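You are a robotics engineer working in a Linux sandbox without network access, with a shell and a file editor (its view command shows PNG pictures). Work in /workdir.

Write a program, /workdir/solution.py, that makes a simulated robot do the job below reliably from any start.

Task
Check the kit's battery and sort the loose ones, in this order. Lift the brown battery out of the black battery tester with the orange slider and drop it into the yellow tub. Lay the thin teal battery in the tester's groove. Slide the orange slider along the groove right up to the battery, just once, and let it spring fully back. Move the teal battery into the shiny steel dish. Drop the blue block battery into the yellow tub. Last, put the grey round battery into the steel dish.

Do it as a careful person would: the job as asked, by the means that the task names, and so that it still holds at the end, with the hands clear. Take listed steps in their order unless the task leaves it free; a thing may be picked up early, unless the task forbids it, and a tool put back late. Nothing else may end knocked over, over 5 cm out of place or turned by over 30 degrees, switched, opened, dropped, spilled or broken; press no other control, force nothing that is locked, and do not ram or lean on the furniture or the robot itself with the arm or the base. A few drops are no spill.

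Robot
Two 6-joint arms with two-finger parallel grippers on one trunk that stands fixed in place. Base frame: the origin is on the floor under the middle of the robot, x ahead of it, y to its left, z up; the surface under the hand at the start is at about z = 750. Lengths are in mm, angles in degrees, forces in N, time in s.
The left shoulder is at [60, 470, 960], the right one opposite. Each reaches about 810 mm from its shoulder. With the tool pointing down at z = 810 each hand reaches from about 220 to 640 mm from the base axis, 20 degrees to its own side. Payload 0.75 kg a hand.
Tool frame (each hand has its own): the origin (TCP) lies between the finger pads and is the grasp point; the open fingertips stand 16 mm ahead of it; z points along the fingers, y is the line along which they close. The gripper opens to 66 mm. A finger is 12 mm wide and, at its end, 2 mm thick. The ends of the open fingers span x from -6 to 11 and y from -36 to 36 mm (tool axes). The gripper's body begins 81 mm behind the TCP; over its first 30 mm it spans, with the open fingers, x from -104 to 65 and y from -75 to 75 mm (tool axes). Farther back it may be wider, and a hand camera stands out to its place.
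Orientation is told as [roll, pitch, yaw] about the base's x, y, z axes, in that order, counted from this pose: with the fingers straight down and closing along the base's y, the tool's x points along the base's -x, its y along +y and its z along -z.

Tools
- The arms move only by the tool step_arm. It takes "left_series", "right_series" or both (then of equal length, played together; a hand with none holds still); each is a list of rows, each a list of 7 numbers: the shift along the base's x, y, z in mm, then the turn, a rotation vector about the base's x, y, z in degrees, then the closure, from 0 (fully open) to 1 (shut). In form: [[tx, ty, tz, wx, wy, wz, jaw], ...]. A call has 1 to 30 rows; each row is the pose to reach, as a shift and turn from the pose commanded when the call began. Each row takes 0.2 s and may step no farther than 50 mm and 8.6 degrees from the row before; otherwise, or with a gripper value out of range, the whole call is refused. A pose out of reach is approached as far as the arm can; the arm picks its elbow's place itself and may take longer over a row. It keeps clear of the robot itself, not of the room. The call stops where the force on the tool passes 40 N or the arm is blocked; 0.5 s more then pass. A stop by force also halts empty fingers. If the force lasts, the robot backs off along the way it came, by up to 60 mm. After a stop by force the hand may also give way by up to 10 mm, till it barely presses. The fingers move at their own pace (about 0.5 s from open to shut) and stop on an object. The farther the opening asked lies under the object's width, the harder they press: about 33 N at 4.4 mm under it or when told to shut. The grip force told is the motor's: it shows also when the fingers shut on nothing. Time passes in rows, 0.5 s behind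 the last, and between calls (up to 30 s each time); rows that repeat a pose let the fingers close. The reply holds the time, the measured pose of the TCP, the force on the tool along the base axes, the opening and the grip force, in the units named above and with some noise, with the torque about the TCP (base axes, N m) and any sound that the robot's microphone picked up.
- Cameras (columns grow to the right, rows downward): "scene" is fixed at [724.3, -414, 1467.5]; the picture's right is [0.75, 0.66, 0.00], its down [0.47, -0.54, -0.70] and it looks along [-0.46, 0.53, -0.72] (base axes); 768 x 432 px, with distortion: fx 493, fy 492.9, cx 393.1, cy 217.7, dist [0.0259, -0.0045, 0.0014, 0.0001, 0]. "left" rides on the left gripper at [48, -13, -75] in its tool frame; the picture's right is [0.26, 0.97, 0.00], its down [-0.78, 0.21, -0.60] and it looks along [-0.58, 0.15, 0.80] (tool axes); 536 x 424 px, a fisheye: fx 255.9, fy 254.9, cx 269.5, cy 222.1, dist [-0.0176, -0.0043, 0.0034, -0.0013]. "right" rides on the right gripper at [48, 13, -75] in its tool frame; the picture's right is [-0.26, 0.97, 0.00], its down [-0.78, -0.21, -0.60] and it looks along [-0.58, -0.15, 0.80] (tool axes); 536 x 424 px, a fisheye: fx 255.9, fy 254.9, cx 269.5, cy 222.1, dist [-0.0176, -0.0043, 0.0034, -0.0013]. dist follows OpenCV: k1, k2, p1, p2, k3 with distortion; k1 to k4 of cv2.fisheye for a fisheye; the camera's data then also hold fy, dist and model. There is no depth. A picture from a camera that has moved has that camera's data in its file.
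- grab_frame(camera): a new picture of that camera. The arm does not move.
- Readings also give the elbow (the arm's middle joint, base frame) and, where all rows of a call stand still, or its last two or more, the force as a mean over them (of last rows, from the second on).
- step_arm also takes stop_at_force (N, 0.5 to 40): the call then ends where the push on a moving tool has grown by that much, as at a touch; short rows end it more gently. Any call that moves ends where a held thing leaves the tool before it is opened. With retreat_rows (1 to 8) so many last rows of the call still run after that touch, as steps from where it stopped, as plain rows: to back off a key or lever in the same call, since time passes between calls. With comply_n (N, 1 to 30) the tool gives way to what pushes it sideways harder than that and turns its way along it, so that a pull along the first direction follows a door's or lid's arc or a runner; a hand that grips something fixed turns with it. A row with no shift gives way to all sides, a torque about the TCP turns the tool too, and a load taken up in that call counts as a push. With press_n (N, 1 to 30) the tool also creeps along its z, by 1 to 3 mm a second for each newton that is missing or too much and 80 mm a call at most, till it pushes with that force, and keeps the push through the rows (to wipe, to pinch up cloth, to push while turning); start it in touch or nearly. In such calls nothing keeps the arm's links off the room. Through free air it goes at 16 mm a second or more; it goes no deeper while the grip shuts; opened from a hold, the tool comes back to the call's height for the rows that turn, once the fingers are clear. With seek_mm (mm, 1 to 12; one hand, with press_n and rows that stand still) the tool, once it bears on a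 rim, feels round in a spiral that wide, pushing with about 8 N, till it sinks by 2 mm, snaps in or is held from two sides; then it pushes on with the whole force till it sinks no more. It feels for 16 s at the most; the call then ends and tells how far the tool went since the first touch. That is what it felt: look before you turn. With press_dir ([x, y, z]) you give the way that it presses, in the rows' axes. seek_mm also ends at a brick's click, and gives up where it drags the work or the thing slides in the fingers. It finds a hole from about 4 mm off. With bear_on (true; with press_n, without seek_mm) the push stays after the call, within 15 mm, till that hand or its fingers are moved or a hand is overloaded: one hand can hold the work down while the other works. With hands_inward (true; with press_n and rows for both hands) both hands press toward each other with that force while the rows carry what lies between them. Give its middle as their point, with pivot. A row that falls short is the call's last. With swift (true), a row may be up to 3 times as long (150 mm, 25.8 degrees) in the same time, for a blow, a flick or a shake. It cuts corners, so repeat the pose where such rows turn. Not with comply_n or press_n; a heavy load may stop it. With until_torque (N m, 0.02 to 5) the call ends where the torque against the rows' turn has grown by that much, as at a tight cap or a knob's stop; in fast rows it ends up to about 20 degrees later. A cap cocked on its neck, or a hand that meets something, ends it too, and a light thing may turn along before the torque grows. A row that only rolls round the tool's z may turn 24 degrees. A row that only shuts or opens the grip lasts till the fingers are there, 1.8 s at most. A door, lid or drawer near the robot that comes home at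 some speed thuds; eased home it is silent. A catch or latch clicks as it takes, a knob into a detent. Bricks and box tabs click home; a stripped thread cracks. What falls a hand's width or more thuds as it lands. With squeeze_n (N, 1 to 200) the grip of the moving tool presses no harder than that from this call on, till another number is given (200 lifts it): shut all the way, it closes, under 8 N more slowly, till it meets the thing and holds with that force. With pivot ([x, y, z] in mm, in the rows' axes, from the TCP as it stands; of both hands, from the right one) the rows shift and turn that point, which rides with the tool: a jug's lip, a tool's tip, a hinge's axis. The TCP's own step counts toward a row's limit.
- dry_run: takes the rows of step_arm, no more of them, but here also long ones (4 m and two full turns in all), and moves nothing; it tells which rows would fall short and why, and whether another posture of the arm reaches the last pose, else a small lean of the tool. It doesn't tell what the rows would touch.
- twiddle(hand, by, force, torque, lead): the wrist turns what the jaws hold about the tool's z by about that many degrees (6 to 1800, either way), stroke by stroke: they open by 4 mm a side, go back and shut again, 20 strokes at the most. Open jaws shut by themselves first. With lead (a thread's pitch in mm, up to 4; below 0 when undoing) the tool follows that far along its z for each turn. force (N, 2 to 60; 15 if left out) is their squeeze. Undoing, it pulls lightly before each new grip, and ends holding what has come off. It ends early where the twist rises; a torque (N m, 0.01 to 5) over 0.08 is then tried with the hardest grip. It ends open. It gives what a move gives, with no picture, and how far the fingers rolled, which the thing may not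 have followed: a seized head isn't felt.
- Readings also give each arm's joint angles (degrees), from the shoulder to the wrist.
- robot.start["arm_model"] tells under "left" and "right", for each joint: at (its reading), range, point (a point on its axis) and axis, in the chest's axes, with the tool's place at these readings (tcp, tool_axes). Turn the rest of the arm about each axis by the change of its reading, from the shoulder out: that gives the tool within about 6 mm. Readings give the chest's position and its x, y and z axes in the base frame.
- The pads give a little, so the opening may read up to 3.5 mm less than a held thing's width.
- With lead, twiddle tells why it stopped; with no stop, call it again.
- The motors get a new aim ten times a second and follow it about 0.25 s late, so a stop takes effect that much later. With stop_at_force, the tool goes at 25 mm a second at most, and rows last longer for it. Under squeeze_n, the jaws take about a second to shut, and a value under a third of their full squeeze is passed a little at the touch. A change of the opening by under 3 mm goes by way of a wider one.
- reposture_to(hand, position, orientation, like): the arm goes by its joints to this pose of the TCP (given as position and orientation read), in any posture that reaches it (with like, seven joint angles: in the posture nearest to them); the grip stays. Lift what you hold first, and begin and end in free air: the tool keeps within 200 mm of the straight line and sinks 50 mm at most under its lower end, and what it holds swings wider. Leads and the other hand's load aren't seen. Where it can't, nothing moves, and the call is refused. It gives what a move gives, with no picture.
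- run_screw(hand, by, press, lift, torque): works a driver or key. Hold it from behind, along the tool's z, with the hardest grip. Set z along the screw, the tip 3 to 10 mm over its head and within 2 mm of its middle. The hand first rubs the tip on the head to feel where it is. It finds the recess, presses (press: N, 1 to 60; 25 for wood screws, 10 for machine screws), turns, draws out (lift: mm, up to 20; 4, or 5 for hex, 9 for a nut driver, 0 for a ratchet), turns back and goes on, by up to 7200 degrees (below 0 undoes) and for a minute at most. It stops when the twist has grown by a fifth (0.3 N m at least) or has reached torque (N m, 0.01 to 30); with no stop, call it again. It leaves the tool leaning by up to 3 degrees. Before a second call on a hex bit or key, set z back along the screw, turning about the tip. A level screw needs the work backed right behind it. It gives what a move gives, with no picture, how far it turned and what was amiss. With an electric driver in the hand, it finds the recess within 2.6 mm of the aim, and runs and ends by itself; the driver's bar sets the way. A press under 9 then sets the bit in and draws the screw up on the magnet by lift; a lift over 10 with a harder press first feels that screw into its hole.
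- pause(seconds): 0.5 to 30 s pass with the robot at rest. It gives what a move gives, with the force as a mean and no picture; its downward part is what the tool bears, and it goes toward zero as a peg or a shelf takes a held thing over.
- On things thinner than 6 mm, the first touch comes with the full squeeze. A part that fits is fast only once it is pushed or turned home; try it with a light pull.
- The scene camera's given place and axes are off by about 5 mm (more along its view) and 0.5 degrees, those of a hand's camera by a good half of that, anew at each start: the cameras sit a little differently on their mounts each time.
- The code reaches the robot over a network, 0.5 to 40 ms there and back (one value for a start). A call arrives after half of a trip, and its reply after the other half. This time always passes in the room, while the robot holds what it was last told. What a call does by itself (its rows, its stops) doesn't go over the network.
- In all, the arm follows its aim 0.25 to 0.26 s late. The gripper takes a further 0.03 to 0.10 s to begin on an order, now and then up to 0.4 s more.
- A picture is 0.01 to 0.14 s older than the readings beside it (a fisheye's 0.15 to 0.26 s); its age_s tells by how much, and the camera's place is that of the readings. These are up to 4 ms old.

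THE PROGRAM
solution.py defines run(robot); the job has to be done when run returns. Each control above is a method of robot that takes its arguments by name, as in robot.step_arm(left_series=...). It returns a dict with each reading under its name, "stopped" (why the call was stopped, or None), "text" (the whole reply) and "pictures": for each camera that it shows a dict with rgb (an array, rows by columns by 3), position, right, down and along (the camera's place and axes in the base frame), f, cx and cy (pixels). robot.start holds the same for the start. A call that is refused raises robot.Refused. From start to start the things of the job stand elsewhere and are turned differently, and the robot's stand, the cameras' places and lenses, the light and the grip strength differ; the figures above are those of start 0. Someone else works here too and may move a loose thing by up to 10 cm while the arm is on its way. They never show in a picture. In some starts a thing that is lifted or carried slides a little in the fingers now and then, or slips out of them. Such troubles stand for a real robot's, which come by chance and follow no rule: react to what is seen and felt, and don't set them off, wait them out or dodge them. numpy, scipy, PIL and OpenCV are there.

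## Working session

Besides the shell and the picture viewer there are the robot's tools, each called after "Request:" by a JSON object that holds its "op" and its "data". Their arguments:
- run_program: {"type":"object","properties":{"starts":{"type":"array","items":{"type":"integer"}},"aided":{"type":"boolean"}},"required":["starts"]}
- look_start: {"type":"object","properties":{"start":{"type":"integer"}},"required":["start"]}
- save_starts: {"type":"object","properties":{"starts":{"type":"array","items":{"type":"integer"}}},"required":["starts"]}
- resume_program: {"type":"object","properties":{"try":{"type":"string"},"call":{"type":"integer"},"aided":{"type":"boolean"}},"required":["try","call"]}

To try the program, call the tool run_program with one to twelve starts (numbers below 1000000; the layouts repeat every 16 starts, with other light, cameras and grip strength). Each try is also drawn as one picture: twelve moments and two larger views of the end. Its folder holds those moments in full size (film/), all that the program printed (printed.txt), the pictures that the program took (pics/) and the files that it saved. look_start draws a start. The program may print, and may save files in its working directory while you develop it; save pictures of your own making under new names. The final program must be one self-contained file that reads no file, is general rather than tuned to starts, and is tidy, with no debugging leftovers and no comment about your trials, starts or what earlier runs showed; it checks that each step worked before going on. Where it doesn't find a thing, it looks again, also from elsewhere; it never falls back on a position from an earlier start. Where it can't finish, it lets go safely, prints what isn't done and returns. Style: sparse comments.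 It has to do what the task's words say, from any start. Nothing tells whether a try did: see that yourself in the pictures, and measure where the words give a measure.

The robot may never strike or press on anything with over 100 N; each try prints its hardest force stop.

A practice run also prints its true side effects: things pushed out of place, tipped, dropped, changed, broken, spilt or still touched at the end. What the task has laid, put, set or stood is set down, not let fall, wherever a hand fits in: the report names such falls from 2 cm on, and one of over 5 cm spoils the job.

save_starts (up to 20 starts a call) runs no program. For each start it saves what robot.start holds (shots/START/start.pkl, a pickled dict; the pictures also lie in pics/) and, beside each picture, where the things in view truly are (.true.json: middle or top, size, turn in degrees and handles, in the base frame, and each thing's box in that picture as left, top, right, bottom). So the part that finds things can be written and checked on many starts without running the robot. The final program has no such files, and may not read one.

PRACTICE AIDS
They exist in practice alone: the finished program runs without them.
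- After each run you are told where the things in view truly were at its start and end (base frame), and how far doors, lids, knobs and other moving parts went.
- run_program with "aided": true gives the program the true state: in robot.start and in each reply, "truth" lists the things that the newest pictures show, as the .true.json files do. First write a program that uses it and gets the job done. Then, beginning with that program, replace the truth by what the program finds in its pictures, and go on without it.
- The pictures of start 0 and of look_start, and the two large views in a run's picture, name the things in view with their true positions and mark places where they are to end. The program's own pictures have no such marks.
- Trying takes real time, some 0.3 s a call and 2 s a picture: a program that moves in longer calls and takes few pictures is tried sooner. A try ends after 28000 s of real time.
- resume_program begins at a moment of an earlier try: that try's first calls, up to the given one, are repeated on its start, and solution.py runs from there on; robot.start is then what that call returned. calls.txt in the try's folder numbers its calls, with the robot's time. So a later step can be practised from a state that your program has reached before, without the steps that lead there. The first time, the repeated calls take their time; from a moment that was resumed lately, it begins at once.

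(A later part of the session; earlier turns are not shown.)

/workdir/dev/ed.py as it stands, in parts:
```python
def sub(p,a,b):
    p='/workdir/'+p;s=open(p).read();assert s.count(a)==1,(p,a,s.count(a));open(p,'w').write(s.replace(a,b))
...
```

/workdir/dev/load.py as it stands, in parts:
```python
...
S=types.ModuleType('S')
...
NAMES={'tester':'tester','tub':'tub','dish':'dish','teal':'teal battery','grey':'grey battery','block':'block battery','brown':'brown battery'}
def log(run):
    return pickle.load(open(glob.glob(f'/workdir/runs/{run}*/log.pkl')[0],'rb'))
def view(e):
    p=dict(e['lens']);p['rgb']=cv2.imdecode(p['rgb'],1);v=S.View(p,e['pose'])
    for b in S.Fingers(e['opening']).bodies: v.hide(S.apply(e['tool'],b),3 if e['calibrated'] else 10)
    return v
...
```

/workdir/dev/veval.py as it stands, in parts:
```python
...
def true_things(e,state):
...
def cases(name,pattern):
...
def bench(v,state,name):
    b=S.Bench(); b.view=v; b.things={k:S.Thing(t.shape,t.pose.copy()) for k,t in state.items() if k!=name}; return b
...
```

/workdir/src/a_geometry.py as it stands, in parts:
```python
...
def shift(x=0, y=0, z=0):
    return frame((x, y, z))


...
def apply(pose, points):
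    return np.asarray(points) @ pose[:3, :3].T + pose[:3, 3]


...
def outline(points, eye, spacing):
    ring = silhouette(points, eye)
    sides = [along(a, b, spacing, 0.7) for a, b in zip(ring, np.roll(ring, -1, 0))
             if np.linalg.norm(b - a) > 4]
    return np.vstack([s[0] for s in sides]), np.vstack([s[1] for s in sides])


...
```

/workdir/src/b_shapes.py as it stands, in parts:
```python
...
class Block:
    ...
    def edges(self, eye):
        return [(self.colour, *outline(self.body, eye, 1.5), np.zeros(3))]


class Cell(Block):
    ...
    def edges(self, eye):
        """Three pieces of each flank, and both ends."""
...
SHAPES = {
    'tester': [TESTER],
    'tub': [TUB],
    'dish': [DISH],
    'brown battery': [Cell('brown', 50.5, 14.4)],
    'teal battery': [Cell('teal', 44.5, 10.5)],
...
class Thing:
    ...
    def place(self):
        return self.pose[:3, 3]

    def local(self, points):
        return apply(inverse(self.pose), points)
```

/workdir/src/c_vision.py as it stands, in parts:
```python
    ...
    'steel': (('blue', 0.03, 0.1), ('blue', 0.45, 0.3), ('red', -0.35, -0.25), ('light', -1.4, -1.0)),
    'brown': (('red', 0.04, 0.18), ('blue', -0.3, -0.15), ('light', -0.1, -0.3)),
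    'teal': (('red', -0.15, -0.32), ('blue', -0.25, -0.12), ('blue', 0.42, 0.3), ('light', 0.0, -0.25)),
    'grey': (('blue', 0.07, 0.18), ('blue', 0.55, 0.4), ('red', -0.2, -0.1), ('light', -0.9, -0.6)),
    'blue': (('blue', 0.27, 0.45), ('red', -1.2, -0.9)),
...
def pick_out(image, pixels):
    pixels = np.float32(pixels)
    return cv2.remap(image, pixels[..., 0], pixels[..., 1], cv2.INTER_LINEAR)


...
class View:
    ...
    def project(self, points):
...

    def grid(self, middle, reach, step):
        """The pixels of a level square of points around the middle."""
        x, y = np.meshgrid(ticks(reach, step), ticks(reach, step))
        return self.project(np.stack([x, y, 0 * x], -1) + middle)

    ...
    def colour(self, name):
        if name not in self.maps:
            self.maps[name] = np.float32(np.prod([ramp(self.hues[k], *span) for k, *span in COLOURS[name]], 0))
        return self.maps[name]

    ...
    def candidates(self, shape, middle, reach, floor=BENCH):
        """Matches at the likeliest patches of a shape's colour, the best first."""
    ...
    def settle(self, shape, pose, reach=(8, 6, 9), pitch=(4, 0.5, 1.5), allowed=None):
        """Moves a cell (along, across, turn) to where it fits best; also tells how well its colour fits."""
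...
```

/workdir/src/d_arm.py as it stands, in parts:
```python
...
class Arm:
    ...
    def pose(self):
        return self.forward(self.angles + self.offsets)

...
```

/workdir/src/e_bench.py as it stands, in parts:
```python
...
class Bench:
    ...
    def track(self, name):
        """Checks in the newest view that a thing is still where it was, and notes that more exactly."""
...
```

```bash
cd /workdir; cat src/f_job.py
```

```text
# --------------------------------------------------------------------- job

class Job(Bench):
    def __init__(self, robot):
        super().__init__()
        self.robot = robot
        self.arms = [Arm(robot, side) for side in ('right', 'left')]

    def park(self, arm):
        rest = arm.stance(arm.shoulder + (240, 0, 70))
        if arm.distance_to(rest) > 40:
            arm.travel(rest, 30)

    def use(self, arm):
        for other in self.arms:
            if other is not arm:
                self.park(other)
        self.arm = arm

    def look_from(self, pose):
        self.arm.travel(pose)
        if not self.arm.load:
            self.arm.grip(Fingers.widest)
        self.view = self.arm.look()

    def hints(self, name, picture):
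        view, tried = View(picture, camera_pose(picture)), []
        hints = [hint for shape in SHAPES[name] for hint in view.candidates(shape, np.mean(WORK_AREA, 1), 490)]
        for hint in sorted(hints, key=lambda hint: -hint.score):
            if len(tried) < 3 and hint.score > 0.12 and all(gap(hint.pose, pose) > 70 for pose in tried):
                tried.append(hint.pose)
                yield hint.place

    def likely_places(self, name):
        """Where the thing was, then what the fixed camera suggests, then all over the bench."""
        if name in self.things:
            yield self.things[name].place
        else:
            yield from itertools.islice(self.hints(name, self.robot.start['pictures']['scene']), 1)
        for arm in self.arms:
            self.park(arm)
        yield from self.hints(name, self.robot.grab_frame(camera='scene')['pictures']['scene'])
        for y, x in itertools.product((70, -70, 210, -210, 350, -350, 470), (420, 560, 280)):
            yield np.array([x, y, BENCH])

    def find(self, name, arm=None):
        for place in self.likely_places(name):
            self.use(arm or min(self.arms, key=lambda other: np.linalg.norm(place - other.shoulder)
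                                - 150 * (other is self.arm)))
            vantage = self.arm.vantage(place, 110)
            if vantage is not None:
                self.look_from(vantage)
                if self.spot(name, place, 130):
                    return
        raise Trouble(f'the {name} cannot be found')

    def calibrate(self, arm):
        """Learns the camera's mount from the fingers, and the joints' offsets from views of the tester."""
        for _ in range(3):
            self.find('tester', arm)
            known, sights, mounts = self.things['tester'].pose, [], []
            for lean, side, turn in ((30, 0, 0), (5, -15, -35), (5, 15, 35), (0, 0, 0)):
                self.look_from(arm.vantage(self.things['tester'].place, 90, lean, side, turn))
                mounts.append(arm.sight_fingers(self.view))
                if self.spot('tester', self.things['tester'].place, 60):
                    fit = self.view.refine(TESTER, self.things['tester'].pose, (10, 10, 12, 5, 5, 6), (9, 6, 4, 2, 2))
                    if fit.score > 0.8:
                        sights.append((arm.angles, inverse(self.view.pose) @ fit.pose))
            places = [mount[:3, 3] for score, mount in mounts if score > 0.8]
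            if places and len(sights) >= 3:
                arm.mount[:3, 3] = np.median(places, 0)
                self.things['tester'].pose = arm.fit_offsets(sights, known)
                if arm.calibrated:
                    return
        raise Trouble(f'the {arm.side} hand cannot be calibrated')

    def hover(self, name, plan):
        """Brings a hand over the pose that the plan gives, till a look from there bears the plan out."""
        arm, pose = plan()
        for _ in range(8):
            self.use(arm)
            self.look_from(arm.high_above(pose))
            if name in SHAPES and not (self.track(name) or self.spot(name, pose[:3, 3], 130)):
                self.find(name)
            for other, thing in self.things.items():
                if other != name and gap(thing.pose, pose) < 110:
                    self.track(other) or self.spot(other, thing.place, 110)
            arm, pose = plan()
            if arm is self.arm and arm.distance_to(arm.high_above(pose)) < 40:
                arm.travel(arm.high_above(pose))
                return pose
        raise Trouble(f'the hand does not come to rest over the {name}')

    def close_in(self, name, pose):
        """Sinks to just above a pose that goes with a thing, and corrects it by a last look."""
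        for _ in range(3):
            self.arm.aim(self.arm.above(pose, 55))
            self.arm.aim(self.arm.above(pose, 32), 8)
            before, self.view = self.things[name].pose, self.arm.look()
            if not self.track(name):
                break
            pose = self.things[name].pose @ inverse(before) @ pose
            if gap(pose, self.arm.pose) < 4:
                return pose
        self.arm.rise()
        return None

    def plan_pick(self, name, target):
        """The arm and grasp that also serve at the target, or else for handing the thing over."""
        thing = self.things[name]
        options = [(grasp[0] + 1.5 * (arm is not self.arm), arm, grasp[1]) for arm in self.arms
                   for grasp in self.grasps(arm, name, (0, -10, 10, -20, 20, -28, 28)) if np.isfinite(grasp[0])]
        for goal in (target, 'relay'):
            cost, *plan = cheapest(options, lambda arm, pose: self.set_down(arm, name, in_hand(pose, thing), goal)[0])
            if plan:
                return plan
        raise Trouble(f'no hand can take the {name}')

    def pick(self, name, target):
        pose = self.hover(name, lambda: self.plan_pick(name, target))
        arm, shape = self.arm, self.things[name].shape
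        in_groove = self.holds('tester', name)
        arm.grip(approach_gap(shape, in_groove))
        pose = self.close_in(name, pose)
        if pose is None:
            return False
        if shape.rest > 10:
            arm.aim(pose, 6)
        landed = arm.distance_to(pose) < 8 if shape.rest > 10 else arm.touch_down(pose) < 5
        if landed:
            arm.grip(0)
        if landed and -4 < arm.opening - shape.size[1] < 2.5:
            arm.load = in_hand(pose, self.things.pop(name))
        else:
            arm.grip(release_gap(shape, in_groove))
        arm.rise()
        return arm.load is not None

    def check_load(self):
        """Sees how a cell lies between the fingers now."""
        load, tool = self.arm.load, self.arm.pose
        if isinstance(load.shape, Cell):
            fit = self.view.refine(load.shape, tool @ load.pose, (8, 1, 2, 0.1, 6, 1), (20, 12, 6, 3, 2))
            if fit.score > 0.6:
                self.arm.load = in_hand(tool, fit)

    def put(self, name, target):
        """Takes the load to the target, or to where the other hand can take over."""
        arm = self.arm
        goal = target

        def plan():
            nonlocal goal
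            if arm is self.arm:
                self.check_load()
            for goal in (target, 'relay', 'bench'):
                cost, *found = self.set_down(arm, name, arm.load, goal)
                if found:
                    return arm, found[0]
            raise Trouble(f'there is no room for the {name}')

        for _ in range(4):
            self.view = arm.look()
            plan()
            pose = self.hover(goal, plan)
            if goal in ('tester', 'dish'):
                pose = self.close_in(goal, pose)
            if goal == 'tub':
                arm.aim(pose, 8)
            if pose is not None and (arm.distance_to(pose) < 14 if goal == 'tub' else arm.touch_down(pose) < 7):
                break
            arm.rise()
        else:
            raise Trouble(f'the {name} cannot be set down')
        self.things[name] = Thing(arm.load.shape, level(arm.pose @ arm.load.pose))
        arm.load = None
        arm.grip(release_gap(self.things[name].shape, goal == 'tester'))
        arm.rise()
        self.look_from(arm.pose)
        return goal == target

    def is_done(self, name, target):
        if target == 'tub':
            del self.things[name]
            return True
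        if not self.spot(name, self.things[name].place, 60):
            self.find(name)
        return self.track(target) and self.holds(target, name)

    def bring(self, name, target):
        for _ in range(8):
            try:
                if name not in self.things:
                    self.find(name)
                if self.pick(name, target) and self.put(name, target) and self.is_done(name, target):
                    return
            except Slipped:
                self.things[name] = Thing(SHAPES[name][0], frame(np.r_[self.arm.pose[:2, 3], BENCH]))
                self.find(name)
        raise Trouble(f'the {name} does not get to the {target}')

    def prepare(self):
        for arm in self.arms:
            self.calibrate(arm)
        for name in ('block battery', 'dish', 'tub'):
            self.find(name)

    def plan_push(self):
        """The arm, and the pose in which its fingers take the slider by its sides."""
        knob, options = self.things['tester'].pose @ shift(*TESTER.knob.mean(0)), []
        for arm, turn, lean in itertools.product(self.arms, (0, 180), range(-20, 21, 10)):
            poses = [knob @ shift(x=x) @ spin(y=lean) @ spin(z=turn) @ FINGERS_DOWN @ shift(*-Fingers.tip)
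                     for x in (0, 25)]
            options.append((max(map(arm.effort, poses)) + 1.5 * (arm is not self.arm), arm, poses[0]))
        cost, *plan = cheapest(options, lambda arm, pose: self.hand_crowding(pose, 30, BENCH, 'tester'))
        if not plan:
            raise Trouble('no hand can take the slider')
        return plan

    def take_slider(self):
        for _ in range(4):
            pose = self.hover('tester', self.plan_push)
            self.arm.grip(30)
            pose = self.close_in('tester', pose)
            if pose is not None:
                self.arm.aim(self.arm.above(pose, 14), 6)
                self.arm.aim(pose, 4)
                if self.arm.distance_to(pose) < 5:
                    self.arm.grip(0)
                    if 12 < self.arm.opening < 18:
                        return
                    self.arm.grip(30)
                self.arm.rise()
        raise Trouble('the slider cannot be taken')

    def hand_on_tester(self):
        """How far along the groove the hand stands."""
        self.view = self.arm.look()
        self.track('tester')
        return self.things['tester'].local(self.arm.pose[:3, 3])[0]

    def push_slider(self):
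        """One stroke, bearing down so that the loose tester stays put; then the spring takes over."""
        self.take_slider()
        arm, start, travel = self.arm, self.hand_on_tester(), 0.0
        for newtons in (9, 13, 17):
            arm.stroke((TESTER.travel + 8 - travel) * self.things['tester'].pose[:3, 0], newtons)
            travel = self.hand_on_tester() - start
            _say('push', travel, _L['force'], [(t.get('now'), t['centre']) for t in _L['truth']['list'] if t['name'] in ('tester slider', 'battery tester')])
            if travel > TESTER.travel - 2:
                break
        arm.grip(30)
        arm.rise()
        self.look_from(arm.pose)

    def withdraw(self):
        for arm in self.arms:
            self.park(arm)


def run(robot):
    job = Job(robot)
    steps = [
        ('find the tester, the tub and the dish', job.prepare),
        ('drop the brown battery into the tub', lambda: job.bring('brown battery', 'tub')),
        ('lay the teal battery in the groove', lambda: job.bring('teal battery', 'tester')),
        ('push the slider up to the battery', job.push_slider),
        ('move the teal battery into the dish', lambda: job.bring('teal battery', 'dish')),
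        ('drop the block battery into the tub', lambda: job.bring('block battery', 'tub')),
        ('put the grey battery into the dish', lambda: job.bring('grey battery', 'dish')),
    ]
    try:
        while steps:
            steps[0][1]()
            steps.pop(0)
    except (Trouble, robot.Refused) as reason:
        print(f'Stopped: {reason}. Not done: ' + '; '.join(text for text, _ in steps) + '.')
    job.withdraw()
```

```bash
cd /workdir; for f in build.sh harness.py cheat.py ed.py load.py moves.py veval.py ceval.py neg.py; do echo "--- $f"; cat dev/$f; done; ls runs
```

```text
--- build.sh
#!/bin/sh
cd /workdir
cat src/*.py > solution.py
[ "$1" = final ] || cat dev/harness.py >> solution.py
python3 -c "import ast;ast.parse(open('solution.py').read())" && wc -l solution.py
--- harness.py


# ==== development harness
import pickle as _pk, time as _tm, traceback as _tb
np.set_printoptions(precision=1, suppress=True, linewidth=200)
_L = dict(views=[], moves=[], n=0, t=0.0, truth={}, depth=0)
_SHORT = {'tester groove': 'tester', 'spent battery tub': 'tub', 'steel parts dish': 'dish', 'block battery': 'block battery',
          'rechargeable battery': 'grey battery', 'tester slider': 'slider'}
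_F = open('trace.txt', 'w') if __name__ != '__main__' else None
def _say(*a): print('%6.1f #%-3d' % (_L['t'], _L['n']) + ' ' * _L['depth'], *a, file=_F, flush=True)
def _fmt(x):
    if isinstance(x, np.ndarray) and x.shape == (4, 4): return '<%s %s>' % (x[:3, 3], Rotation.from_matrix((x @ FINGERS_DOWN if x[2, 2] < 0 else x)[:3, :3]).as_euler('zyx', degrees=True).round())
    if isinstance(x, Arm): return x.side
    if isinstance(x, Thing): return _fmt(x.pose) + '%.2f' % x.score
    if isinstance(x, (list, tuple)): return '(' + ' '.join(map(_fmt, x)) + ')'
    if isinstance(x, float): return '%.2f' % x
    return '' if callable(x) else str(x)
def _trace(cls, name, enter=False, after=None):
    f = getattr(cls, name, None)
    if f is None: return
    def g(self, *a, **k):
        if enter: _say('>', name, *map(_fmt, a)); _L['depth'] += 1
        t0 = _tm.process_time()
        try: r = f(self, *a, **k)
        finally: _L['depth'] -= enter
        _say('<' if enter else ' ', name, *(() if enter else map(_fmt, a[:1])), '=', _fmt(r), after(self, a, r) if after else '', '' if enter else '[%.1fs]' % (_tm.process_time() - t0))
        return r
    setattr(cls, name, g)
def _thing(self, a, r):
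    t = self.things.get(a[0])
    if not r or t is None: return ''
    c = [x for x in _L['truth'].get('list', []) if 'centre' in x or 'top' in x]
    c = [x for x in c if _SHORT.get(x['name'], 'cell') == (a[0] if a[0] in _SHORT.values() else 'cell') and (a[0] in _SHORT.values() or x['name'].endswith('-a battery'))]
    if not c: return _fmt(t)
    x = min(c, key=lambda x: np.linalg.norm(np.array(x.get('centre', x.get('top'))) - t.place))
    return _fmt(t) + ' err %s %.0f' % (t.place - x.get('centre', x.get('top')), wrap(heading(t.pose) - x['yaw'], 90))
for _n in ('calibrate', 'find', 'pick', 'put', 'bring', 'push_slider', 'is_done', 'withdraw'): _trace(Job, _n, True)
for _n in ('spot', 'track'): _trace(Job, _n, after=_thing)
for _n in ('plan_pick', 'plan_push', 'hover', 'close_in', 'slider_travel', 'seen_in_tub'): _trace(Job, _n)
_trace(Job, 'check_load', after=lambda s, a, r: _fmt(s.arm.load.pose[:3, 3]) + ' %.0f' % np.degrees(np.arcsin(s.arm.load.pose[2, 0])))
_trace(Arm, 'touch_down', after=lambda s, a, r: str(difference(s.pose, a[0])))
_grip = Arm.grip
def _grip2(self, o):
    _grip(self, o)
    if o == 0: _say('  shut', self.opening)
Arm.grip = _grip2
_fo = Arm.fit_offsets
def _fo2(self, sights, guess):
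    r = _fo(self, sights, guess)
    d = np.array([difference(self.forward(q + self.offsets) @ self.mount @ s, r) for q, s in sights])
    _say('offsets', self.calibrated, self.offsets, 'mount', self.mount[:3, 3], 'res', np.abs(d).max(0), _fmt(r)); return r
Arm.fit_offsets = _fo2
_look = Arm.look
def _look2(self):
    v = _look(self); p = dict(v.lens); p['rgb'] = cv2.imencode('.png', p['rgb'])[1]
    _L['views'].append(dict(n=_L['n'], lens=p, pose=v.pose, tool=self.pose, side=self.side, opening=self.opening, angles=self.angles, calibrated=self.calibrated,
                            load=self.load and (self.load.shape.colour, self.load.pose), truth=_L['truth'].get('list'),
                            things={k: (SHAPES[k].index(t.shape), t.pose) for k, t in _L['job'].things.items()}))
    return v
Arm.look = _look2
_follow = Arm.follow
def _follow2(self, path, pressing=False):
    a0, want = self.angles, path[-1]
    _follow(self, path, pressing)
    _L['moves'].append((_L['n'], self.side, a0, want - self.offsets, self.angles, self.lead, difference(self.pose, self.forward(want)), len(path), _L['force']))
Arm.follow = _follow2
_init = Job.__init__
def _init2(self, robot): _init(self, robot); _L['job'] = self
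Job.__init__ = _init2
class _Robot:
    def __init__(self, r): self.r, self.start, self.Refused = r, r.start, r.Refused
    def __getattr__(self, name):
        def call(**k):
            r = getattr(self.r, name)(**k); _L['n'] += 1; _L['t'] = r.get('time_s', _L['t'])
            if name == 'grab_frame': _L['truth']['list'] = r.get('truth') or []
            if name == 'step_arm': _L['force'] = r[[x for x in k if x.endswith('_series')][0][:-7] + '_ft_force']
            if r.get('stopped'): _say('STOPPED', r['stopped'], _L['force'])
            for line in r['text'].splitlines():
                if name != 'grab_frame' and not line.startswith(('time_s', 'left', 'right', 'chest', 'stop')): _say('TEXT', line[:200])
            return r
        return call
_run = run
def run(robot):
    try: _run(_Robot(robot))
    except Exception: _tb.print_exc(file=__import__('sys').stdout)
    _say('end'); _pk.dump({k: _L[k] for k in ('views', 'moves')}, open('log.pkl', 'wb'))
--- cheat.py


# ==== truth in place of vision
_CELL = {}
def _true(job, name):
    for x in _L['truth'].get('list', []):
        k = _SHORT.get(x['name']); p = np.array(x.get('centre', x.get('top', (0, 0, 0))), float)
        if x['name'].endswith('-a battery') and not ('tub' in job.things and np.abs(job.things['tub'].local(p)[:2]).max() < 45):
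            k = 'brown battery' if x['name'].startswith('double') else 'teal battery'
        if k == name:
            shape = SHAPES[name][0]
            yaw = x['yaw'] + 180 * (name == 'tester')
            if name == 'block battery': p[2] -= 1
            return Thing(shape, frame(p, (0, 0, yaw)))
def _spot(self, name, near=None, reach=None):
    t = _true(self, name)
    if t is None: return False
    old = self.things.get(name)
    if old is not None and name != 'tester' and abs(wrap(heading(old.pose) - heading(t.pose))) > 90: t.pose = t.pose @ spin(z=180)
    if name != 'tester' or not self.arm.calibrated and False: self.things[name] = t; return True
    _L['tester'] = t.pose
    return _real_spot(self, name, near if near is not None else t.place, reach or 40)
_real_spot = Bench.spot
Job.spot = _spot
_real_track = Job.track
Job.track = lambda self, name: _real_track(self, name) if name == 'tester' else _spot(self, name)
_ls = least_squares
def least_squares(f, x0):
    return _ls(lambda x: np.r_[f(x), (x[6:8] - _L['tester'][:2, 3]) / 0.3, (x[8] - heading(_L['tester'])) / 0.2], x0)
--- ed.py
def sub(p,a,b):
    p='/workdir/'+p;s=open(p).read();assert s.count(a)==1,(p,a,s.count(a));open(p,'w').write(s.replace(a,b))
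def between(p,a,b,new):
    p='/workdir/'+p;s=open(p).read();i=s.index(a);j=s.index(b,i) if b else len(s);open(p,'w').write(s[:i]+new+s[j:])
A,B,C,D,E,F,H='src/a_geometry.py','src/b_shapes.py','src/c_vision.py','src/d_arm.py','src/e_bench.py','src/f_job.py','dev/harness.py'
--- load.py
import glob,sys,types
sys.path.insert(0,'/workdir/dev')
S=types.ModuleType('S')
for f in sorted(glob.glob('/workdir/src/*.py')): exec(compile(open(f).read(),f,'exec'),S.__dict__)
from common import np,cv2,pickle,json,truth,start,zoom,plot,Rot
NAMES={'tester':'tester','tub':'tub','dish':'dish','teal':'teal battery','grey':'grey battery','block':'block battery','brown':'brown battery'}
def log(run):
    return pickle.load(open(glob.glob(f'/workdir/runs/{run}*/log.pkl')[0],'rb'))
def view(e):
    p=dict(e['lens']);p['rgb']=cv2.imdecode(p['rgb'],1);v=S.View(p,e['pose'])
    for b in S.Fingers(e['opening']).bodies: v.hide(S.apply(e['tool'],b),3 if e['calibrated'] else 10)
    return v
def bgr(v): return v.lens['rgb'][:,:,::-1].copy()
def draw(im,v,shape,pose,c=(0,255,0),k=1,o=(0,0)):
    eye=S.apply(S.inverse(pose),v.pose[:3,3])
    for _,pts,_,_ in shape.edges(eye):
        for u in (v.project(S.apply(pose,pts))-o+.5)*k: cv2.circle(im,(int(u[0]),int(u[1])),int(k>1.5),c,-1)
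def crop(v,point,size=160,k=2.,im=None):
    u=v.project(np.array(point,float)[None])[0];o=np.int32(u-size/2)
    src=bgr(v) if im is None else im
    M=np.float32([[k,0,-o[0]*k+(k-1)/2],[0,k,-o[1]*k+(k-1)/2]])
    return cv2.warpAffine(src,M,(int(size*k),)*2,flags=cv2.INTER_CUBIC),o
def sheet(ims,cols=4,path='/tmp/a.png'):
    ims=[i if i.ndim==3 else cv2.cvtColor(i,cv2.COLOR_GRAY2BGR) for i in ims]
    while len(ims)%cols: ims.append(ims[0]*0)
    cv2.imwrite(path,np.vstack([np.hstack(ims[i:i+cols]) for i in range(0,len(ims),cols)]))
def label(im,t): cv2.putText(im,str(t),(3,14),0,.45,(0,0,255),1,cv2.LINE_AA);return im
--- moves.py
from load import *
import sys
L=log(sys.argv[1]);a,b=map(int,sys.argv[2:4])
np.set_printoptions(precision=1,suppress=True,linewidth=200)
for n,side,a0,want,got,lead,d,k,F in L['moves']:
    if a<=n<=b: print(n,side[0],k,'q',got.round().astype(int),'dq',want-a0,'err',got-want,'mm',d[:3],'F',np.round(F).astype(int))
--- veval.py
"""python3 dev/veval.py NAME [runs glob] : spot/track on logged views against truth"""
from load import *
import sys,time,itertools
np.set_printoptions(precision=1,suppress=True,linewidth=200)
TN={'spent battery tub':'tub','steel parts dish':'dish','block battery':'block battery','rechargeable battery':'grey battery','tester groove':'tester'}
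def true_things(e,state):
    for x in e['truth'] or []:
        p=np.array(x.get('centre',x.get('top',(0,0,0))),float); k=TN.get(x['name'])
        if x['name'].endswith('-a battery'):
            if 'tub' in state and np.abs(state['tub'].local(p)[:2]).max()<45: continue
            k='brown battery' if x['name'].startswith('double') else 'teal battery'
        if k is None: continue
        shape=S.SHAPES[k][0]
        if k=='block battery':
            if p[2]<770: shape=S.SHAPES[k][1 if p[2]<761 else 2]
            else: p[2]-=1
        state[k]=S.Thing(shape,S.frame(p,(0,0,x['yaw']+180*(k=='tester')))); state[k].n=e['n']
    return state
def cases(name,pattern):
    for r in sorted(set(sum((glob.glob('/workdir/runs/'+p) for p in pattern.split(',')),[]))):
        try: L=pickle.load(open(r+'/log.pkl','rb'))
        except FileNotFoundError: continue
        state={}
        for e in L['views']:
            true_things(e,state)
            t=state.get(name)
            if t is None or t.n!=e['n'] or t.place[2]>790 or not e['calibrated']: continue
            if name!='tub' and 'tub' in state and np.abs(state['tub'].local(t.place)[:2]).max()<45: continue
            if e['load'] and e['load'][0]==getattr(t.shape,'colour',0): continue
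            c=S.apply(S.inverse(e['pose']),t.place); ang=np.degrees(np.arccos(c[2]/np.linalg.norm(c)))
            if np.linalg.norm(c)<290 and ang<40: yield r.split('/')[-1].replace('_start','s'),e,dict(state),np.linalg.norm(c),ang
def visible(v,t,e):
    seen=v.seen.copy()
    if e['load']:
        sh=S.SHAPES[{'blue':'block'}.get(e['load'][0],e['load'][0])+' battery'][0]; seen[v.cover(S.apply(e['tool']@e['load'][1],sh.body),3)]=0
    pts=S.apply(t.pose,np.vstack([x[1] for x in t.shape.edges(t.local(v.pose[:3,3]))]))
    return S.pick_out(seen,v.project(pts)[None]).mean()
def bench(v,state,name):
    b=S.Bench(); b.view=v; b.things={k:S.Thing(t.shape,t.pose.copy()) for k,t in state.items() if k!=name}; return b
def err(t,true):
    d=true.local(t.place); return np.r_[d,S.wrap(S.heading(t.pose)-S.heading(true.pose),true.shape.period)]
if __name__=='__main__':
    name=NAMES[sys.argv[1]]; rng=np.random.default_rng(0); ims=[]; E=[]; show=int(sys.argv[3]) if len(sys.argv)>3 else 20
    for r,e,state,dist,ang in cases(name,sys.argv[2]):
        v=view(e); true=state[name]
        if visible(v,true,e)<float(__import__('os').environ.get('VIS',0.8)): continue
        b=bench(v,state,name); t0=time.time()
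        ok=b.spot(name,true.place+np.r_[rng.uniform(-50,50,2),0],130); t0=time.time()-t0
        s=b.things.get(name); es=err(s,true) if ok else np.full(4,99.)
        b.things[name]=S.Thing(true.shape,true.pose@S.frame(np.r_[rng.uniform(-4,4,2),0],(0,0,rng.uniform(-4,4))))
        ok2=b.track(name); et=err(b.things[name],true) if ok2 else np.full(4,99.)
        bad=lambda x: np.hypot(*x[:2])>4.5 or abs(x[3])>5
        E.append(np.r_[es,et,s.score if ok else 0,t0])
        if bad(es) or bad(et) or show<0:
            if len(ims)<abs(show):
                print(len(ims),r,e['n'],'d%.0f a%.0f'%(dist,ang),'spot',es,'%.2f'%E[-1][8],'track',et)
                size=int(max(true.shape.size)*255/dist*1.8); k=300/size
                im,o=crop(v,true.place,size,k); im=cv2.resize(im,(300,300))
                if ok: draw(im,v,s.shape,s.pose,(0,255,0),k,o)
                if ok2: draw(im,v,true.shape,b.things[name].pose,(0,0,255),k,o)
                ims.append(label(im,len(ims)))
    E=np.array(E); 
    for lab,X in (('spot',E[:,:4]),('track',E[:,4:8])):
        good=np.abs(X).max(1)<20; print(lab,'n',len(X),'miss',(X[:,0]==99).sum(),'wrong',((~good)&(X[:,0]!=99)).sum(),'mean',X[good].mean(0),'sd',X[good].std(0),'max',np.abs(X[good]).max(0))
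    print('scores',np.percentile(E[E[:,8]>0,8],[0,5,25,50]).round(2).tolist(),'time',E[:,9].mean().round(2))
    if ims: sheet(ims,5)
--- ceval.py
from veval import *
name=NAMES[sys.argv[1]]; rng=np.random.default_rng(0); ims=[]; E=[]; show=int(sys.argv[3]); maxd=float(sys.argv[4]) if len(sys.argv)>4 else 230
for r,e,state,dist,ang in cases(name,sys.argv[2]):
    v=view(e); true=state[name]
    if dist>maxd or true.place[1]>480 or visible(v,true,e)<0.8: continue
    where='groove' if true.place[2]>765 else 'dish' if 'dish' in state and np.all(np.abs(state['dish'].local(true.place)[:2])<(55,42)) else 'bench'
    t0=time.time(); g=v.match(true.shape,true.place+np.r_[rng.uniform(-8,8,2),0],25)
    f=v.settle(true.shape,true.pose@S.frame(np.r_[rng.uniform(-3,3,2),0],(0,0,rng.uniform(-5,5)))); t0=time.time()-t0
    f2=v.settle(true.shape,g.pose)
    d=err(f,true); d2=err(f2,f); E.append((where,np.r_[d[[0,1,3]],d2[[0,1,3]],g.score,f.score,f.tint,t0]))
    if len(ims)<abs(show) and (show<0 and rng.random()<.3 or abs(d[1])>2.5 or abs(d[3])>3 or abs(d[0])>4 or abs(d2[1])>1 or abs(d2[0])>2):
        print(len(ims),r,e['n'],where,'d%.0f'%dist,d[[0,1,3]],d2[[0,1,3]],'%.2f %.2f %.2f'%(g.score,f.score,f.tint))
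        size=int(50*255/dist*1.6); k=300/size; im,o=crop(v,true.place,size,k); im=cv2.resize(im,(300,300))
        draw(im,v,true.shape,f2.pose,(0,0,255),k,o); draw(im,v,true.shape,f.pose,(0,255,0),k,o); ims.append(label(im,len(ims)))
np.set_printoptions(precision=2)
for w in ('bench','groove','dish'):
    X=np.array([x for k,x in E if k==w])
    if len(X): print(w,len(X),'mean',X[:,:3].mean(0),'sd',X[:,:3].std(0),'max',np.abs(X[:,:3]).max(0),'\n   match/edge/tint min',X[:,6:9].min(0),'median',np.median(X[:,6:9],0),'t',X[:,9].mean().round(2))
if ims: sheet(ims,5)
--- neg.py
from veval import *
# best cell candidates that are not the true cell
name=NAMES[sys.argv[1]]; shape=S.SHAPES[name][0]; out=[]; pos=[]
for r in sorted(sum((glob.glob('/workdir/runs/'+p) for p in sys.argv[2].split(',')),[])):
    L=pickle.load(open(r+'/log.pkl','rb')); state={}
    for i,e in enumerate(L['views']):
        true_things(e,state)
        if i%3 or not e['calibrated'] or e['load'] or e['tool'][2,3]<840 or e['tool'][2,3]>950: continue
        v=view(e); near=e['tool'][:3,3]+e['tool'][:3,2]*(e['tool'][2,3]-755)/-e['tool'][2,2]
        for g in v.candidates(shape,near,130)[:3]:
            if 'tub' in state and np.abs(state['tub'].local(g.place)[:2]).max()<45: continue
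            f,t=v.settle(shape,g.pose); d=np.hypot(*(f.place-state[name].place)[:2]) if name in state else 99
            (pos if d<14 else out).append((f.score*t,g.score,f.score,t,r[-10:],e['n'],v,f))
out.sort(key=lambda x:-x[0]); pos.sort(key=lambda x:x[0]); ims=[]
for x in out[:10]+pos[:5]:
    print('%.2f match %.2f edge %.2f tint %.2f'%x[:4],*x[4:6]); v,f=x[6:]; size=int(50*255/np.linalg.norm(f.place-v.pose[:3,3])*2); k=200/size
    im,o=crop(v,f.place,size,k); im=cv2.resize(im,(200,200)); draw(im,v,shape,f.pose,(0,255,0),k,o); ims.append(label(im,'%.2f'%x[0]))
print(len(pos),np.percentile([x[0] for x in pos],[10,50]).round(2)); sheet(ims,8,f'/tmp/{sys.argv[1]}.png')
002_start0
003_start0
003_start2
003_start5
006_start0
007_start0
007_start30
007_start46
008_start30
008_start46
009_start0
009_start46
010_start46
011_start1
011_start2
011_start3
012_start4
012_start5
012_start6
012_start8
013_start5
```

View /tmp/teal.png

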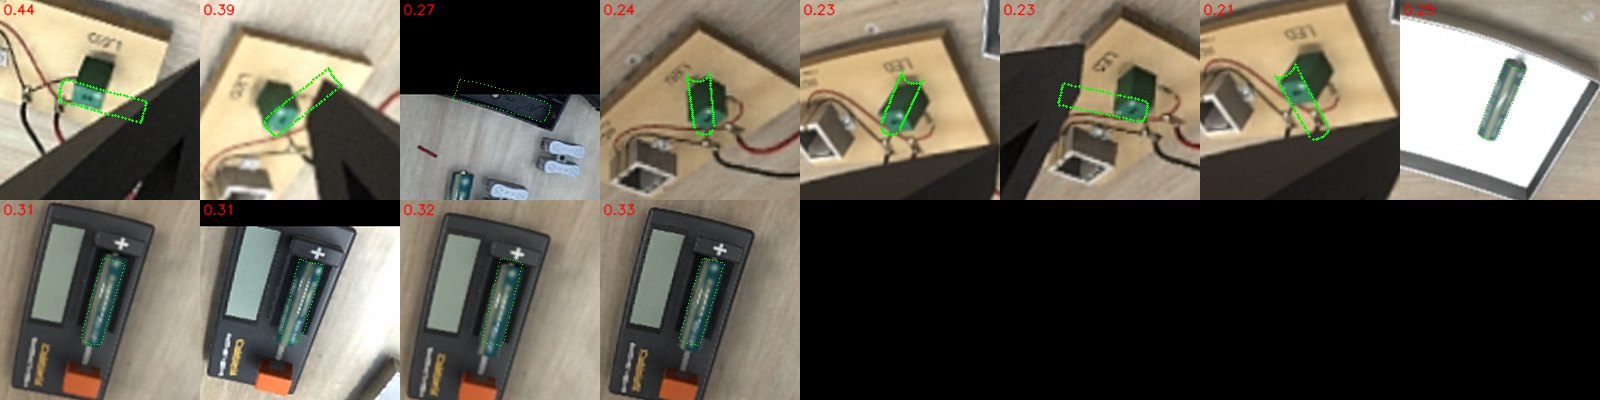

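View /tmp/grey.png

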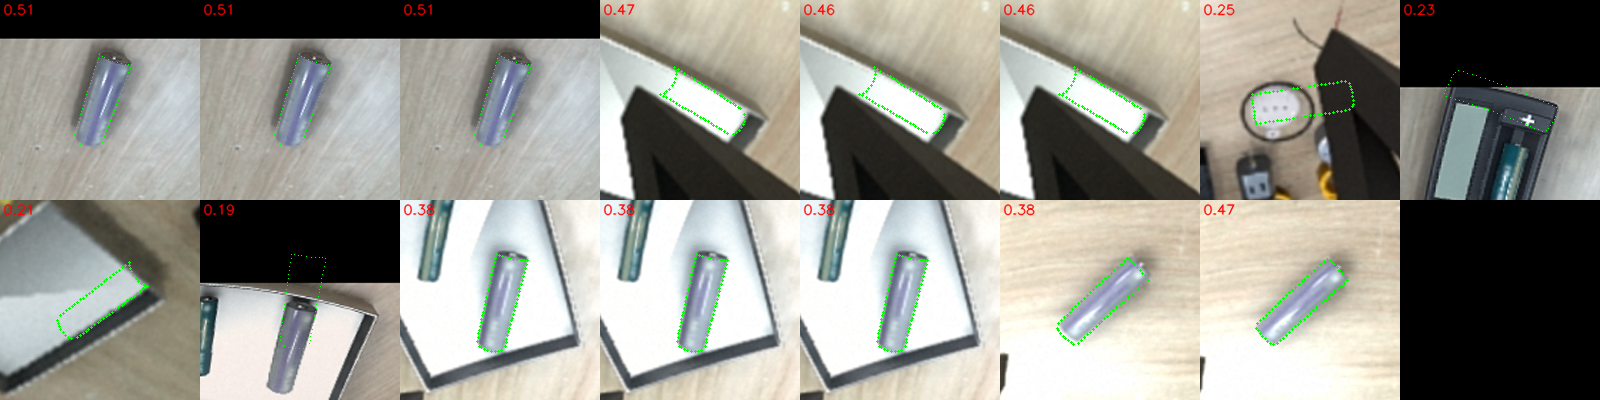

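View /workdir/start0/pics/000_scene.png

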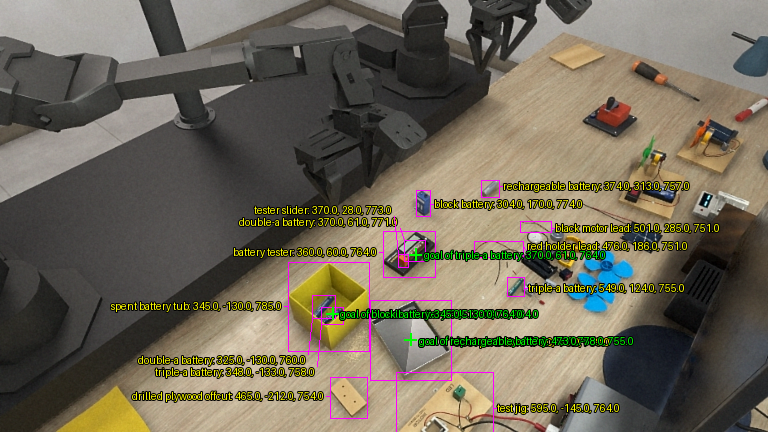

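```bash
cd /workdir; cat > dev/hue.py <<'EOF'
from veval import *
# hues inside true and false cell fits
name=NAMES[sys.argv[1]]; shape=S.SHAPES[name][0]; out=[]; pos=[]
np.set_printoptions(precision=2,suppress=True)
def hues(v,f):
    eye=f.local(v.pose[:3,3]); pts=np.array([e[1] for e in shape.edges(eye)])[:6]
    ins=np.vstack([pts*(1,k,k) for k in (0,.25,.5,.75)]).reshape(-1,3); px=v.project(S.apply(f.pose,ins))[None]
    H=np.array([S.pick_out(np.float32(v.hues[k]),px)[0] for k in ('red','blue','light')]); w=S.pick_out(v.colour(shape.colour)*v.seen,px)[0]
    return (H*w).sum(1)/max(w.sum(),1e-3), S.pick_out(v.seen,px).mean()
for r in sorted(sum((glob.glob('/workdir/runs/'+p) for p in sys.argv[2].split(',')),[])):
    L=pickle.load(open(r+'/log.pkl','rb')); state={}
    for i,e in enumerate(L['views']):
        true_things(e,state)
        if i%2 or not e['calibrated'] or e['load'] or e['tool'][2,3]<840 or e['tool'][2,3]>950: continue
        v=view(e); near=e['tool'][:3,3]+e['tool'][:3,2]*(e['tool'][2,3]-755)/-e['tool'][2,2]
        for g in v.candidates(shape,near,130)[:3]:
            if 'tub' in state and np.abs(state['tub'].local(g.place)[:2]).max()<45: continue
            f,t=v.settle(shape,g.pose); d=np.hypot(*(f.place-state[name].place)[:2]) if name in state else 99
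            h,s=hues(v,f)
            if s>.7: (pos if d<14 else out).append((f.score*t,g.score,f.score,t,s,r[-10:],e['n'],h,f.place.round()))
out.sort(key=lambda x:-x[0]); pos.sort(key=lambda x:x[0])
for x in out[:8]+pos[:6]: print('%.2f match %.2f edge %.2f tint %.2f seen %.2f'%x[:5],*x[5:])
if pos: print(len(pos),'hue pct',np.percentile([x[7] for x in pos],[0,10,50,90,100],axis=0).T)
EOF
(python3 dev/hue.py teal '009_start0,011*,012*' > /tmp/h1.txt 2>&1 &  python3 dev/hue.py brown '009_start0,011*,012*' > /tmp/h2.txt 2>&1; wait); cat /tmp/h1.txt /tmp/h2.txt
```

```text
0.24 match 0.37 edge 0.65 tint 0.36 seen 1.00 012_start8 119 [-0.55 -0.12 -0.7 ] [648. -69. 755.]
0.20 match 0.37 edge 0.56 tint 0.36 seen 0.96 011_start3 183 [-0.53 -0.08 -0.51] [ 612. -131.  755.]
0.20 match 0.34 edge 0.56 tint 0.35 seen 0.96 011_start3 183 [-0.53 -0.08 -0.51] [ 613. -131.  755.]
0.18 match 0.28 edge 0.53 tint 0.33 seen 1.00 009_start0 185 [-0.5  -0.05 -0.38] [ 607. -115.  755.]
0.17 match 0.29 edge 0.73 tint 0.23 seen 1.00 012_start4 57 [-1.78  0.33 -0.21] [714. 121. 755.]
0.14 match 0.10 edge 0.82 tint 0.17 seen 1.00 009_start0 104 [-0.39  0.3  -0.42] [644. 239. 755.]
0.14 match 0.20 edge 0.62 tint 0.22 seen 1.00 011_start2 52 [-0.85  0.3  -0.15] [637. 222. 755.]
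0.07 match 0.08 edge 0.78 tint 0.09 seen 1.00 012_start5 25 [-0.22  0.21 -1.67] [371.  73. 755.]
0.21 match 0.24 edge 0.79 tint 0.27 seen 1.00 009_start0 232 [-0.25  0.11 -0.54] [495. -86. 755.]
0.27 match 0.50 edge 0.77 tint 0.36 seen 1.00 009_start0 134 [-0.35  0.1  -0.47] [382.  62. 755.]
0.28 match 0.32 edge 0.69 tint 0.40 seen 1.00 012_start5 60 [-0.26  0.07 -0.5 ] [549. 124. 755.]
0.28 match 0.33 edge 0.69 tint 0.40 seen 1.00 012_start5 60 [-0.26  0.07 -0.5 ] [549. 124. 755.]
0.28 match 0.32 edge 0.69 tint 0.40 seen 1.00 012_start5 60 [-0.26  0.07 -0.5 ] [549. 124. 755.]
0.31 match 0.50 edge 0.79 tint 0.39 seen 1.00 009_start0 157 [-0.38  0.1  -0.5 ] [380.  88. 755.]
66 hue pct [[-0.62 -0.54 -0.41 -0.31 -0.25]
 [ 0.07  0.09  0.11  0.18  0.2 ]
 [-1.04 -0.78 -0.51 -0.45 -0.36]]
0.49 match 0.49 edge 0.72 tint 0.69 seen 1.00 011_start3 183 [ 0.65  0.14 -1.  ] [731. -85. 757.]
0.30 match 0.34 edge 0.76 tint 0.40 seen 1.00 009_start0 41 [ 0.18  0.02 -0.67] [374.  80. 757.]
0.30 match 0.31 edge 0.76 tint 0.39 seen 1.00 009_start0 41 [ 0.18  0.02 -0.69] [374.  82. 757.]
0.29 match 0.30 edge 0.73 tint 0.39 seen 1.00 012_start4 34 [ 0.19  0.03 -0.65] [423.  26. 757.]
0.28 match 0.31 edge 0.76 tint 0.37 seen 1.00 011_start1 34 [ 0.18  0.03 -0.67] [373.  77. 757.]
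0.28 match 0.29 edge 0.76 tint 0.37 seen 1.00 011_start1 34 [ 0.18  0.03 -0.67] [373.  77. 757.]
0.27 match 0.32 edge 0.76 tint 0.35 seen 1.00 011_start3 34 [ 0.17  0.04 -0.66] [373.  79. 757.]
0.27 match 0.30 edge 0.76 tint 0.35 seen 1.00 011_start3 34 [ 0.17  0.04 -0.66] [373.  79. 757.]
0.09 match 0.22 edge 0.72 tint 0.13 seen 1.00 012_start5 25 [ 0.22  0.   -1.02] [372.  48. 757.]
0.11 match 0.13 edge 0.65 tint 0.17 seen 1.00 012_start4 25 [ 0.12  0.05 -0.95] [428.   0. 757.]
0.13 match 0.21 edge 0.66 tint 0.19 seen 1.00 011_start3 34 [ 0.21  0.03 -0.79] [372.  55. 757.]
0.14 match 0.22 edge 0.61 tint 0.22 seen 1.00 012_start6 36 [ 0.25  0.   -0.9 ] [377.  50. 757.]
0.14 match 0.24 edge 0.64 tint 0.22 seen 1.00 009_start0 41 [ 0.2   0.02 -0.78] [372.  55. 757.]
0.16 match 0.22 edge 0.60 tint 0.26 seen 1.00 012_start5 38 [ 0.24  0.   -0.83] [372.  51. 757.]
13 hue pct [[ 0.12  0.16  0.21  0.24  0.25]
 [-0.    0.    0.02  0.03  0.05]
 [-1.02 -0.94 -0.78 -0.62 -0.58]]
```

```bash
cd /workdir; cat > /tmp/e.py <<'EOF'
import sys; sys.path.insert(0,'/workdir/dev')
from ed import *
sub(C,"""    'brown': (('red', 0.04, 0.18), ('blue', -0.3, -0.15), ('light', -0.1, -0.3)),
    'teal': (('red', -0.15, -0.32), ('blue', -0.25, -0.12), ('blue', 0.42, 0.3), ('light', 0.0, -0.25)),
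""","""    'brown': (('red', 0.04, 0.14), ('red', 0.55, 0.42), ('blue', -0.2, -0.1), ('light', -0.1, -0.3)),
    'teal': (('red', -0.1, -0.25), ('blue', -0.07, 0.02), ('blue', 0.4, 0.28), ('light', 0.0, -0.25)),
""")
sub(C,"""    def grid(self, middle""","""    def shows(self, thing):
        \"\"\"The share of a thing's outline that is in sight.\"\"\"
        points, _ = outline(apply(thing.pose, thing.shape.body), self.pose[:3, 3], 3)
        return float(pick_out(self.seen, self.project(points)[None]).mean())

    def grid(self, middle""")
EOF
python3 /tmp/e.py
cat > dev/groove.py <<'EOF'
from veval import *
np.set_printoptions(precision=2,suppress=True)
R={}
for r,e,state,dist,ang in cases('tester','009_start0,011*,012*'):
    if e['load'] or dist>240: continue
    v=view(e); b=bench(v,state,None)
    if not b.track('tester'): continue
    T=b.things['tester']; has=[k for k in ('brown battery','teal battery') if k in state and state[k].place[2]>765 and np.abs(T.local(state[k].place)[:2]).max()<12 and state[k].n==e['n']]
    for k in ('brown battery','teal battery','grey battery'):
        sh=S.SHAPES[k][0]; f,t=v.settle(sh,T.pose@S.shift(z=sh.rest),(8,1,0),(2,.5,1))
        d=T.local(f.place); dt=state['tester'].local(state[k].place) if k in has else np.zeros(3)
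        R.setdefault((k,tuple(has)),[]).append([f.score,t,f.score*t,*(d-dt)[:2],dt[0],dt[2],v.shows(f)])
for k,X in sorted(R.items()):
    X=np.array(X); X=X[X[:,-1]>.7]; print(k,len(X),'\n min',X.min(0),'\n med',np.median(X,0),'\n max',X.max(0))
EOF
python3 dev/groove.py
```

```text
('brown battery', ()) 5 
 min [ 0.66 -0.03 -0.02 -3.   -2.    0.    0.    0.83] 
 med [0.7  0.02 0.01 2.5  2.   0.   0.   1.  ] 
 max [0.75 0.05 0.03 5.5  2.   0.   0.   1.  ]
('brown battery', ('brown battery',)) 29 
 min [ 0.7   0.28  0.21 -1.   -1.    0.    7.    0.83] 
 med [0.81 0.39 0.31 0.   0.   0.   7.   1.  ] 
 max [0.84 0.54 0.44 1.   0.25 1.   7.   1.  ]
('brown battery', ('teal battery',)) 72 
 min [ 0.63 -0.04 -0.03 -8.5  -2.    0.    0.    0.7 ] 
 med [ 0.7   0.01  0.    5.   -1.25  0.    0.    1.  ] 
 max [ 0.78  0.1   0.06 12.    1.75  0.    0.    1.  ]
('grey battery', ()) 5 
 min [ 0.66  0.18  0.13 -3.   -2.    0.    0.    0.78] 
 med [0.7  0.22 0.15 2.5  2.   0.   0.   0.97] 
 max [ 0.75  0.25  0.18 11.    2.    0.    0.    1.  ]
('grey battery', ('brown battery',)) 29 
 min [ 0.73 -0.03 -0.03 -1.   -1.    0.    0.    0.83] 
 med [ 0.81  0.24  0.19  0.   -0.25  0.    0.    1.  ] 
 max [0.84 0.33 0.27 0.5  0.   0.   0.   1.  ]
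('grey battery', ('teal battery',)) 72 
 min [  0.59  -0.14  -0.1  -10.5   -2.     0.     0.     0.7 ] 
 med [ 0.7  -0.01 -0.    4.5  -1.25  0.    0.    1.  ] 
 max [ 0.78  0.07  0.05 12.    1.75  0.    0.    1.  ]
('teal battery', ()) 5 
 min [  0.58  -0.05  -0.03 -15.    -2.     0.     0.     0.91] 
 med [ 0.62 -0.02 -0.01 -6.   -0.5   0.    0.    1.  ] 
 max [ 0.68  0.02  0.01 13.    1.    0.    0.    1.  ]
('teal battery', ('brown battery',)) 29 
 min [ 0.65 -0.06 -0.04 -7.5  -2.    0.    0.    0.81] 
 med [ 0.71 -0.01 -0.   -2.    0.    0.    0.    1.  ] 
 max [ 0.78  0.02  0.01 16.    1.75  0.    0.    1.  ]
('teal battery', ('teal battery',)) 72 
 min [ 0.76  0.33  0.27 -1.49 -0.98 -1.02  5.    0.88] 
 med [0.8  0.59 0.47 0.   0.11 1.   5.   1.  ] 
 max [0.85 0.71 0.57 5.5  1.   7.02 5.   1.  ]
```

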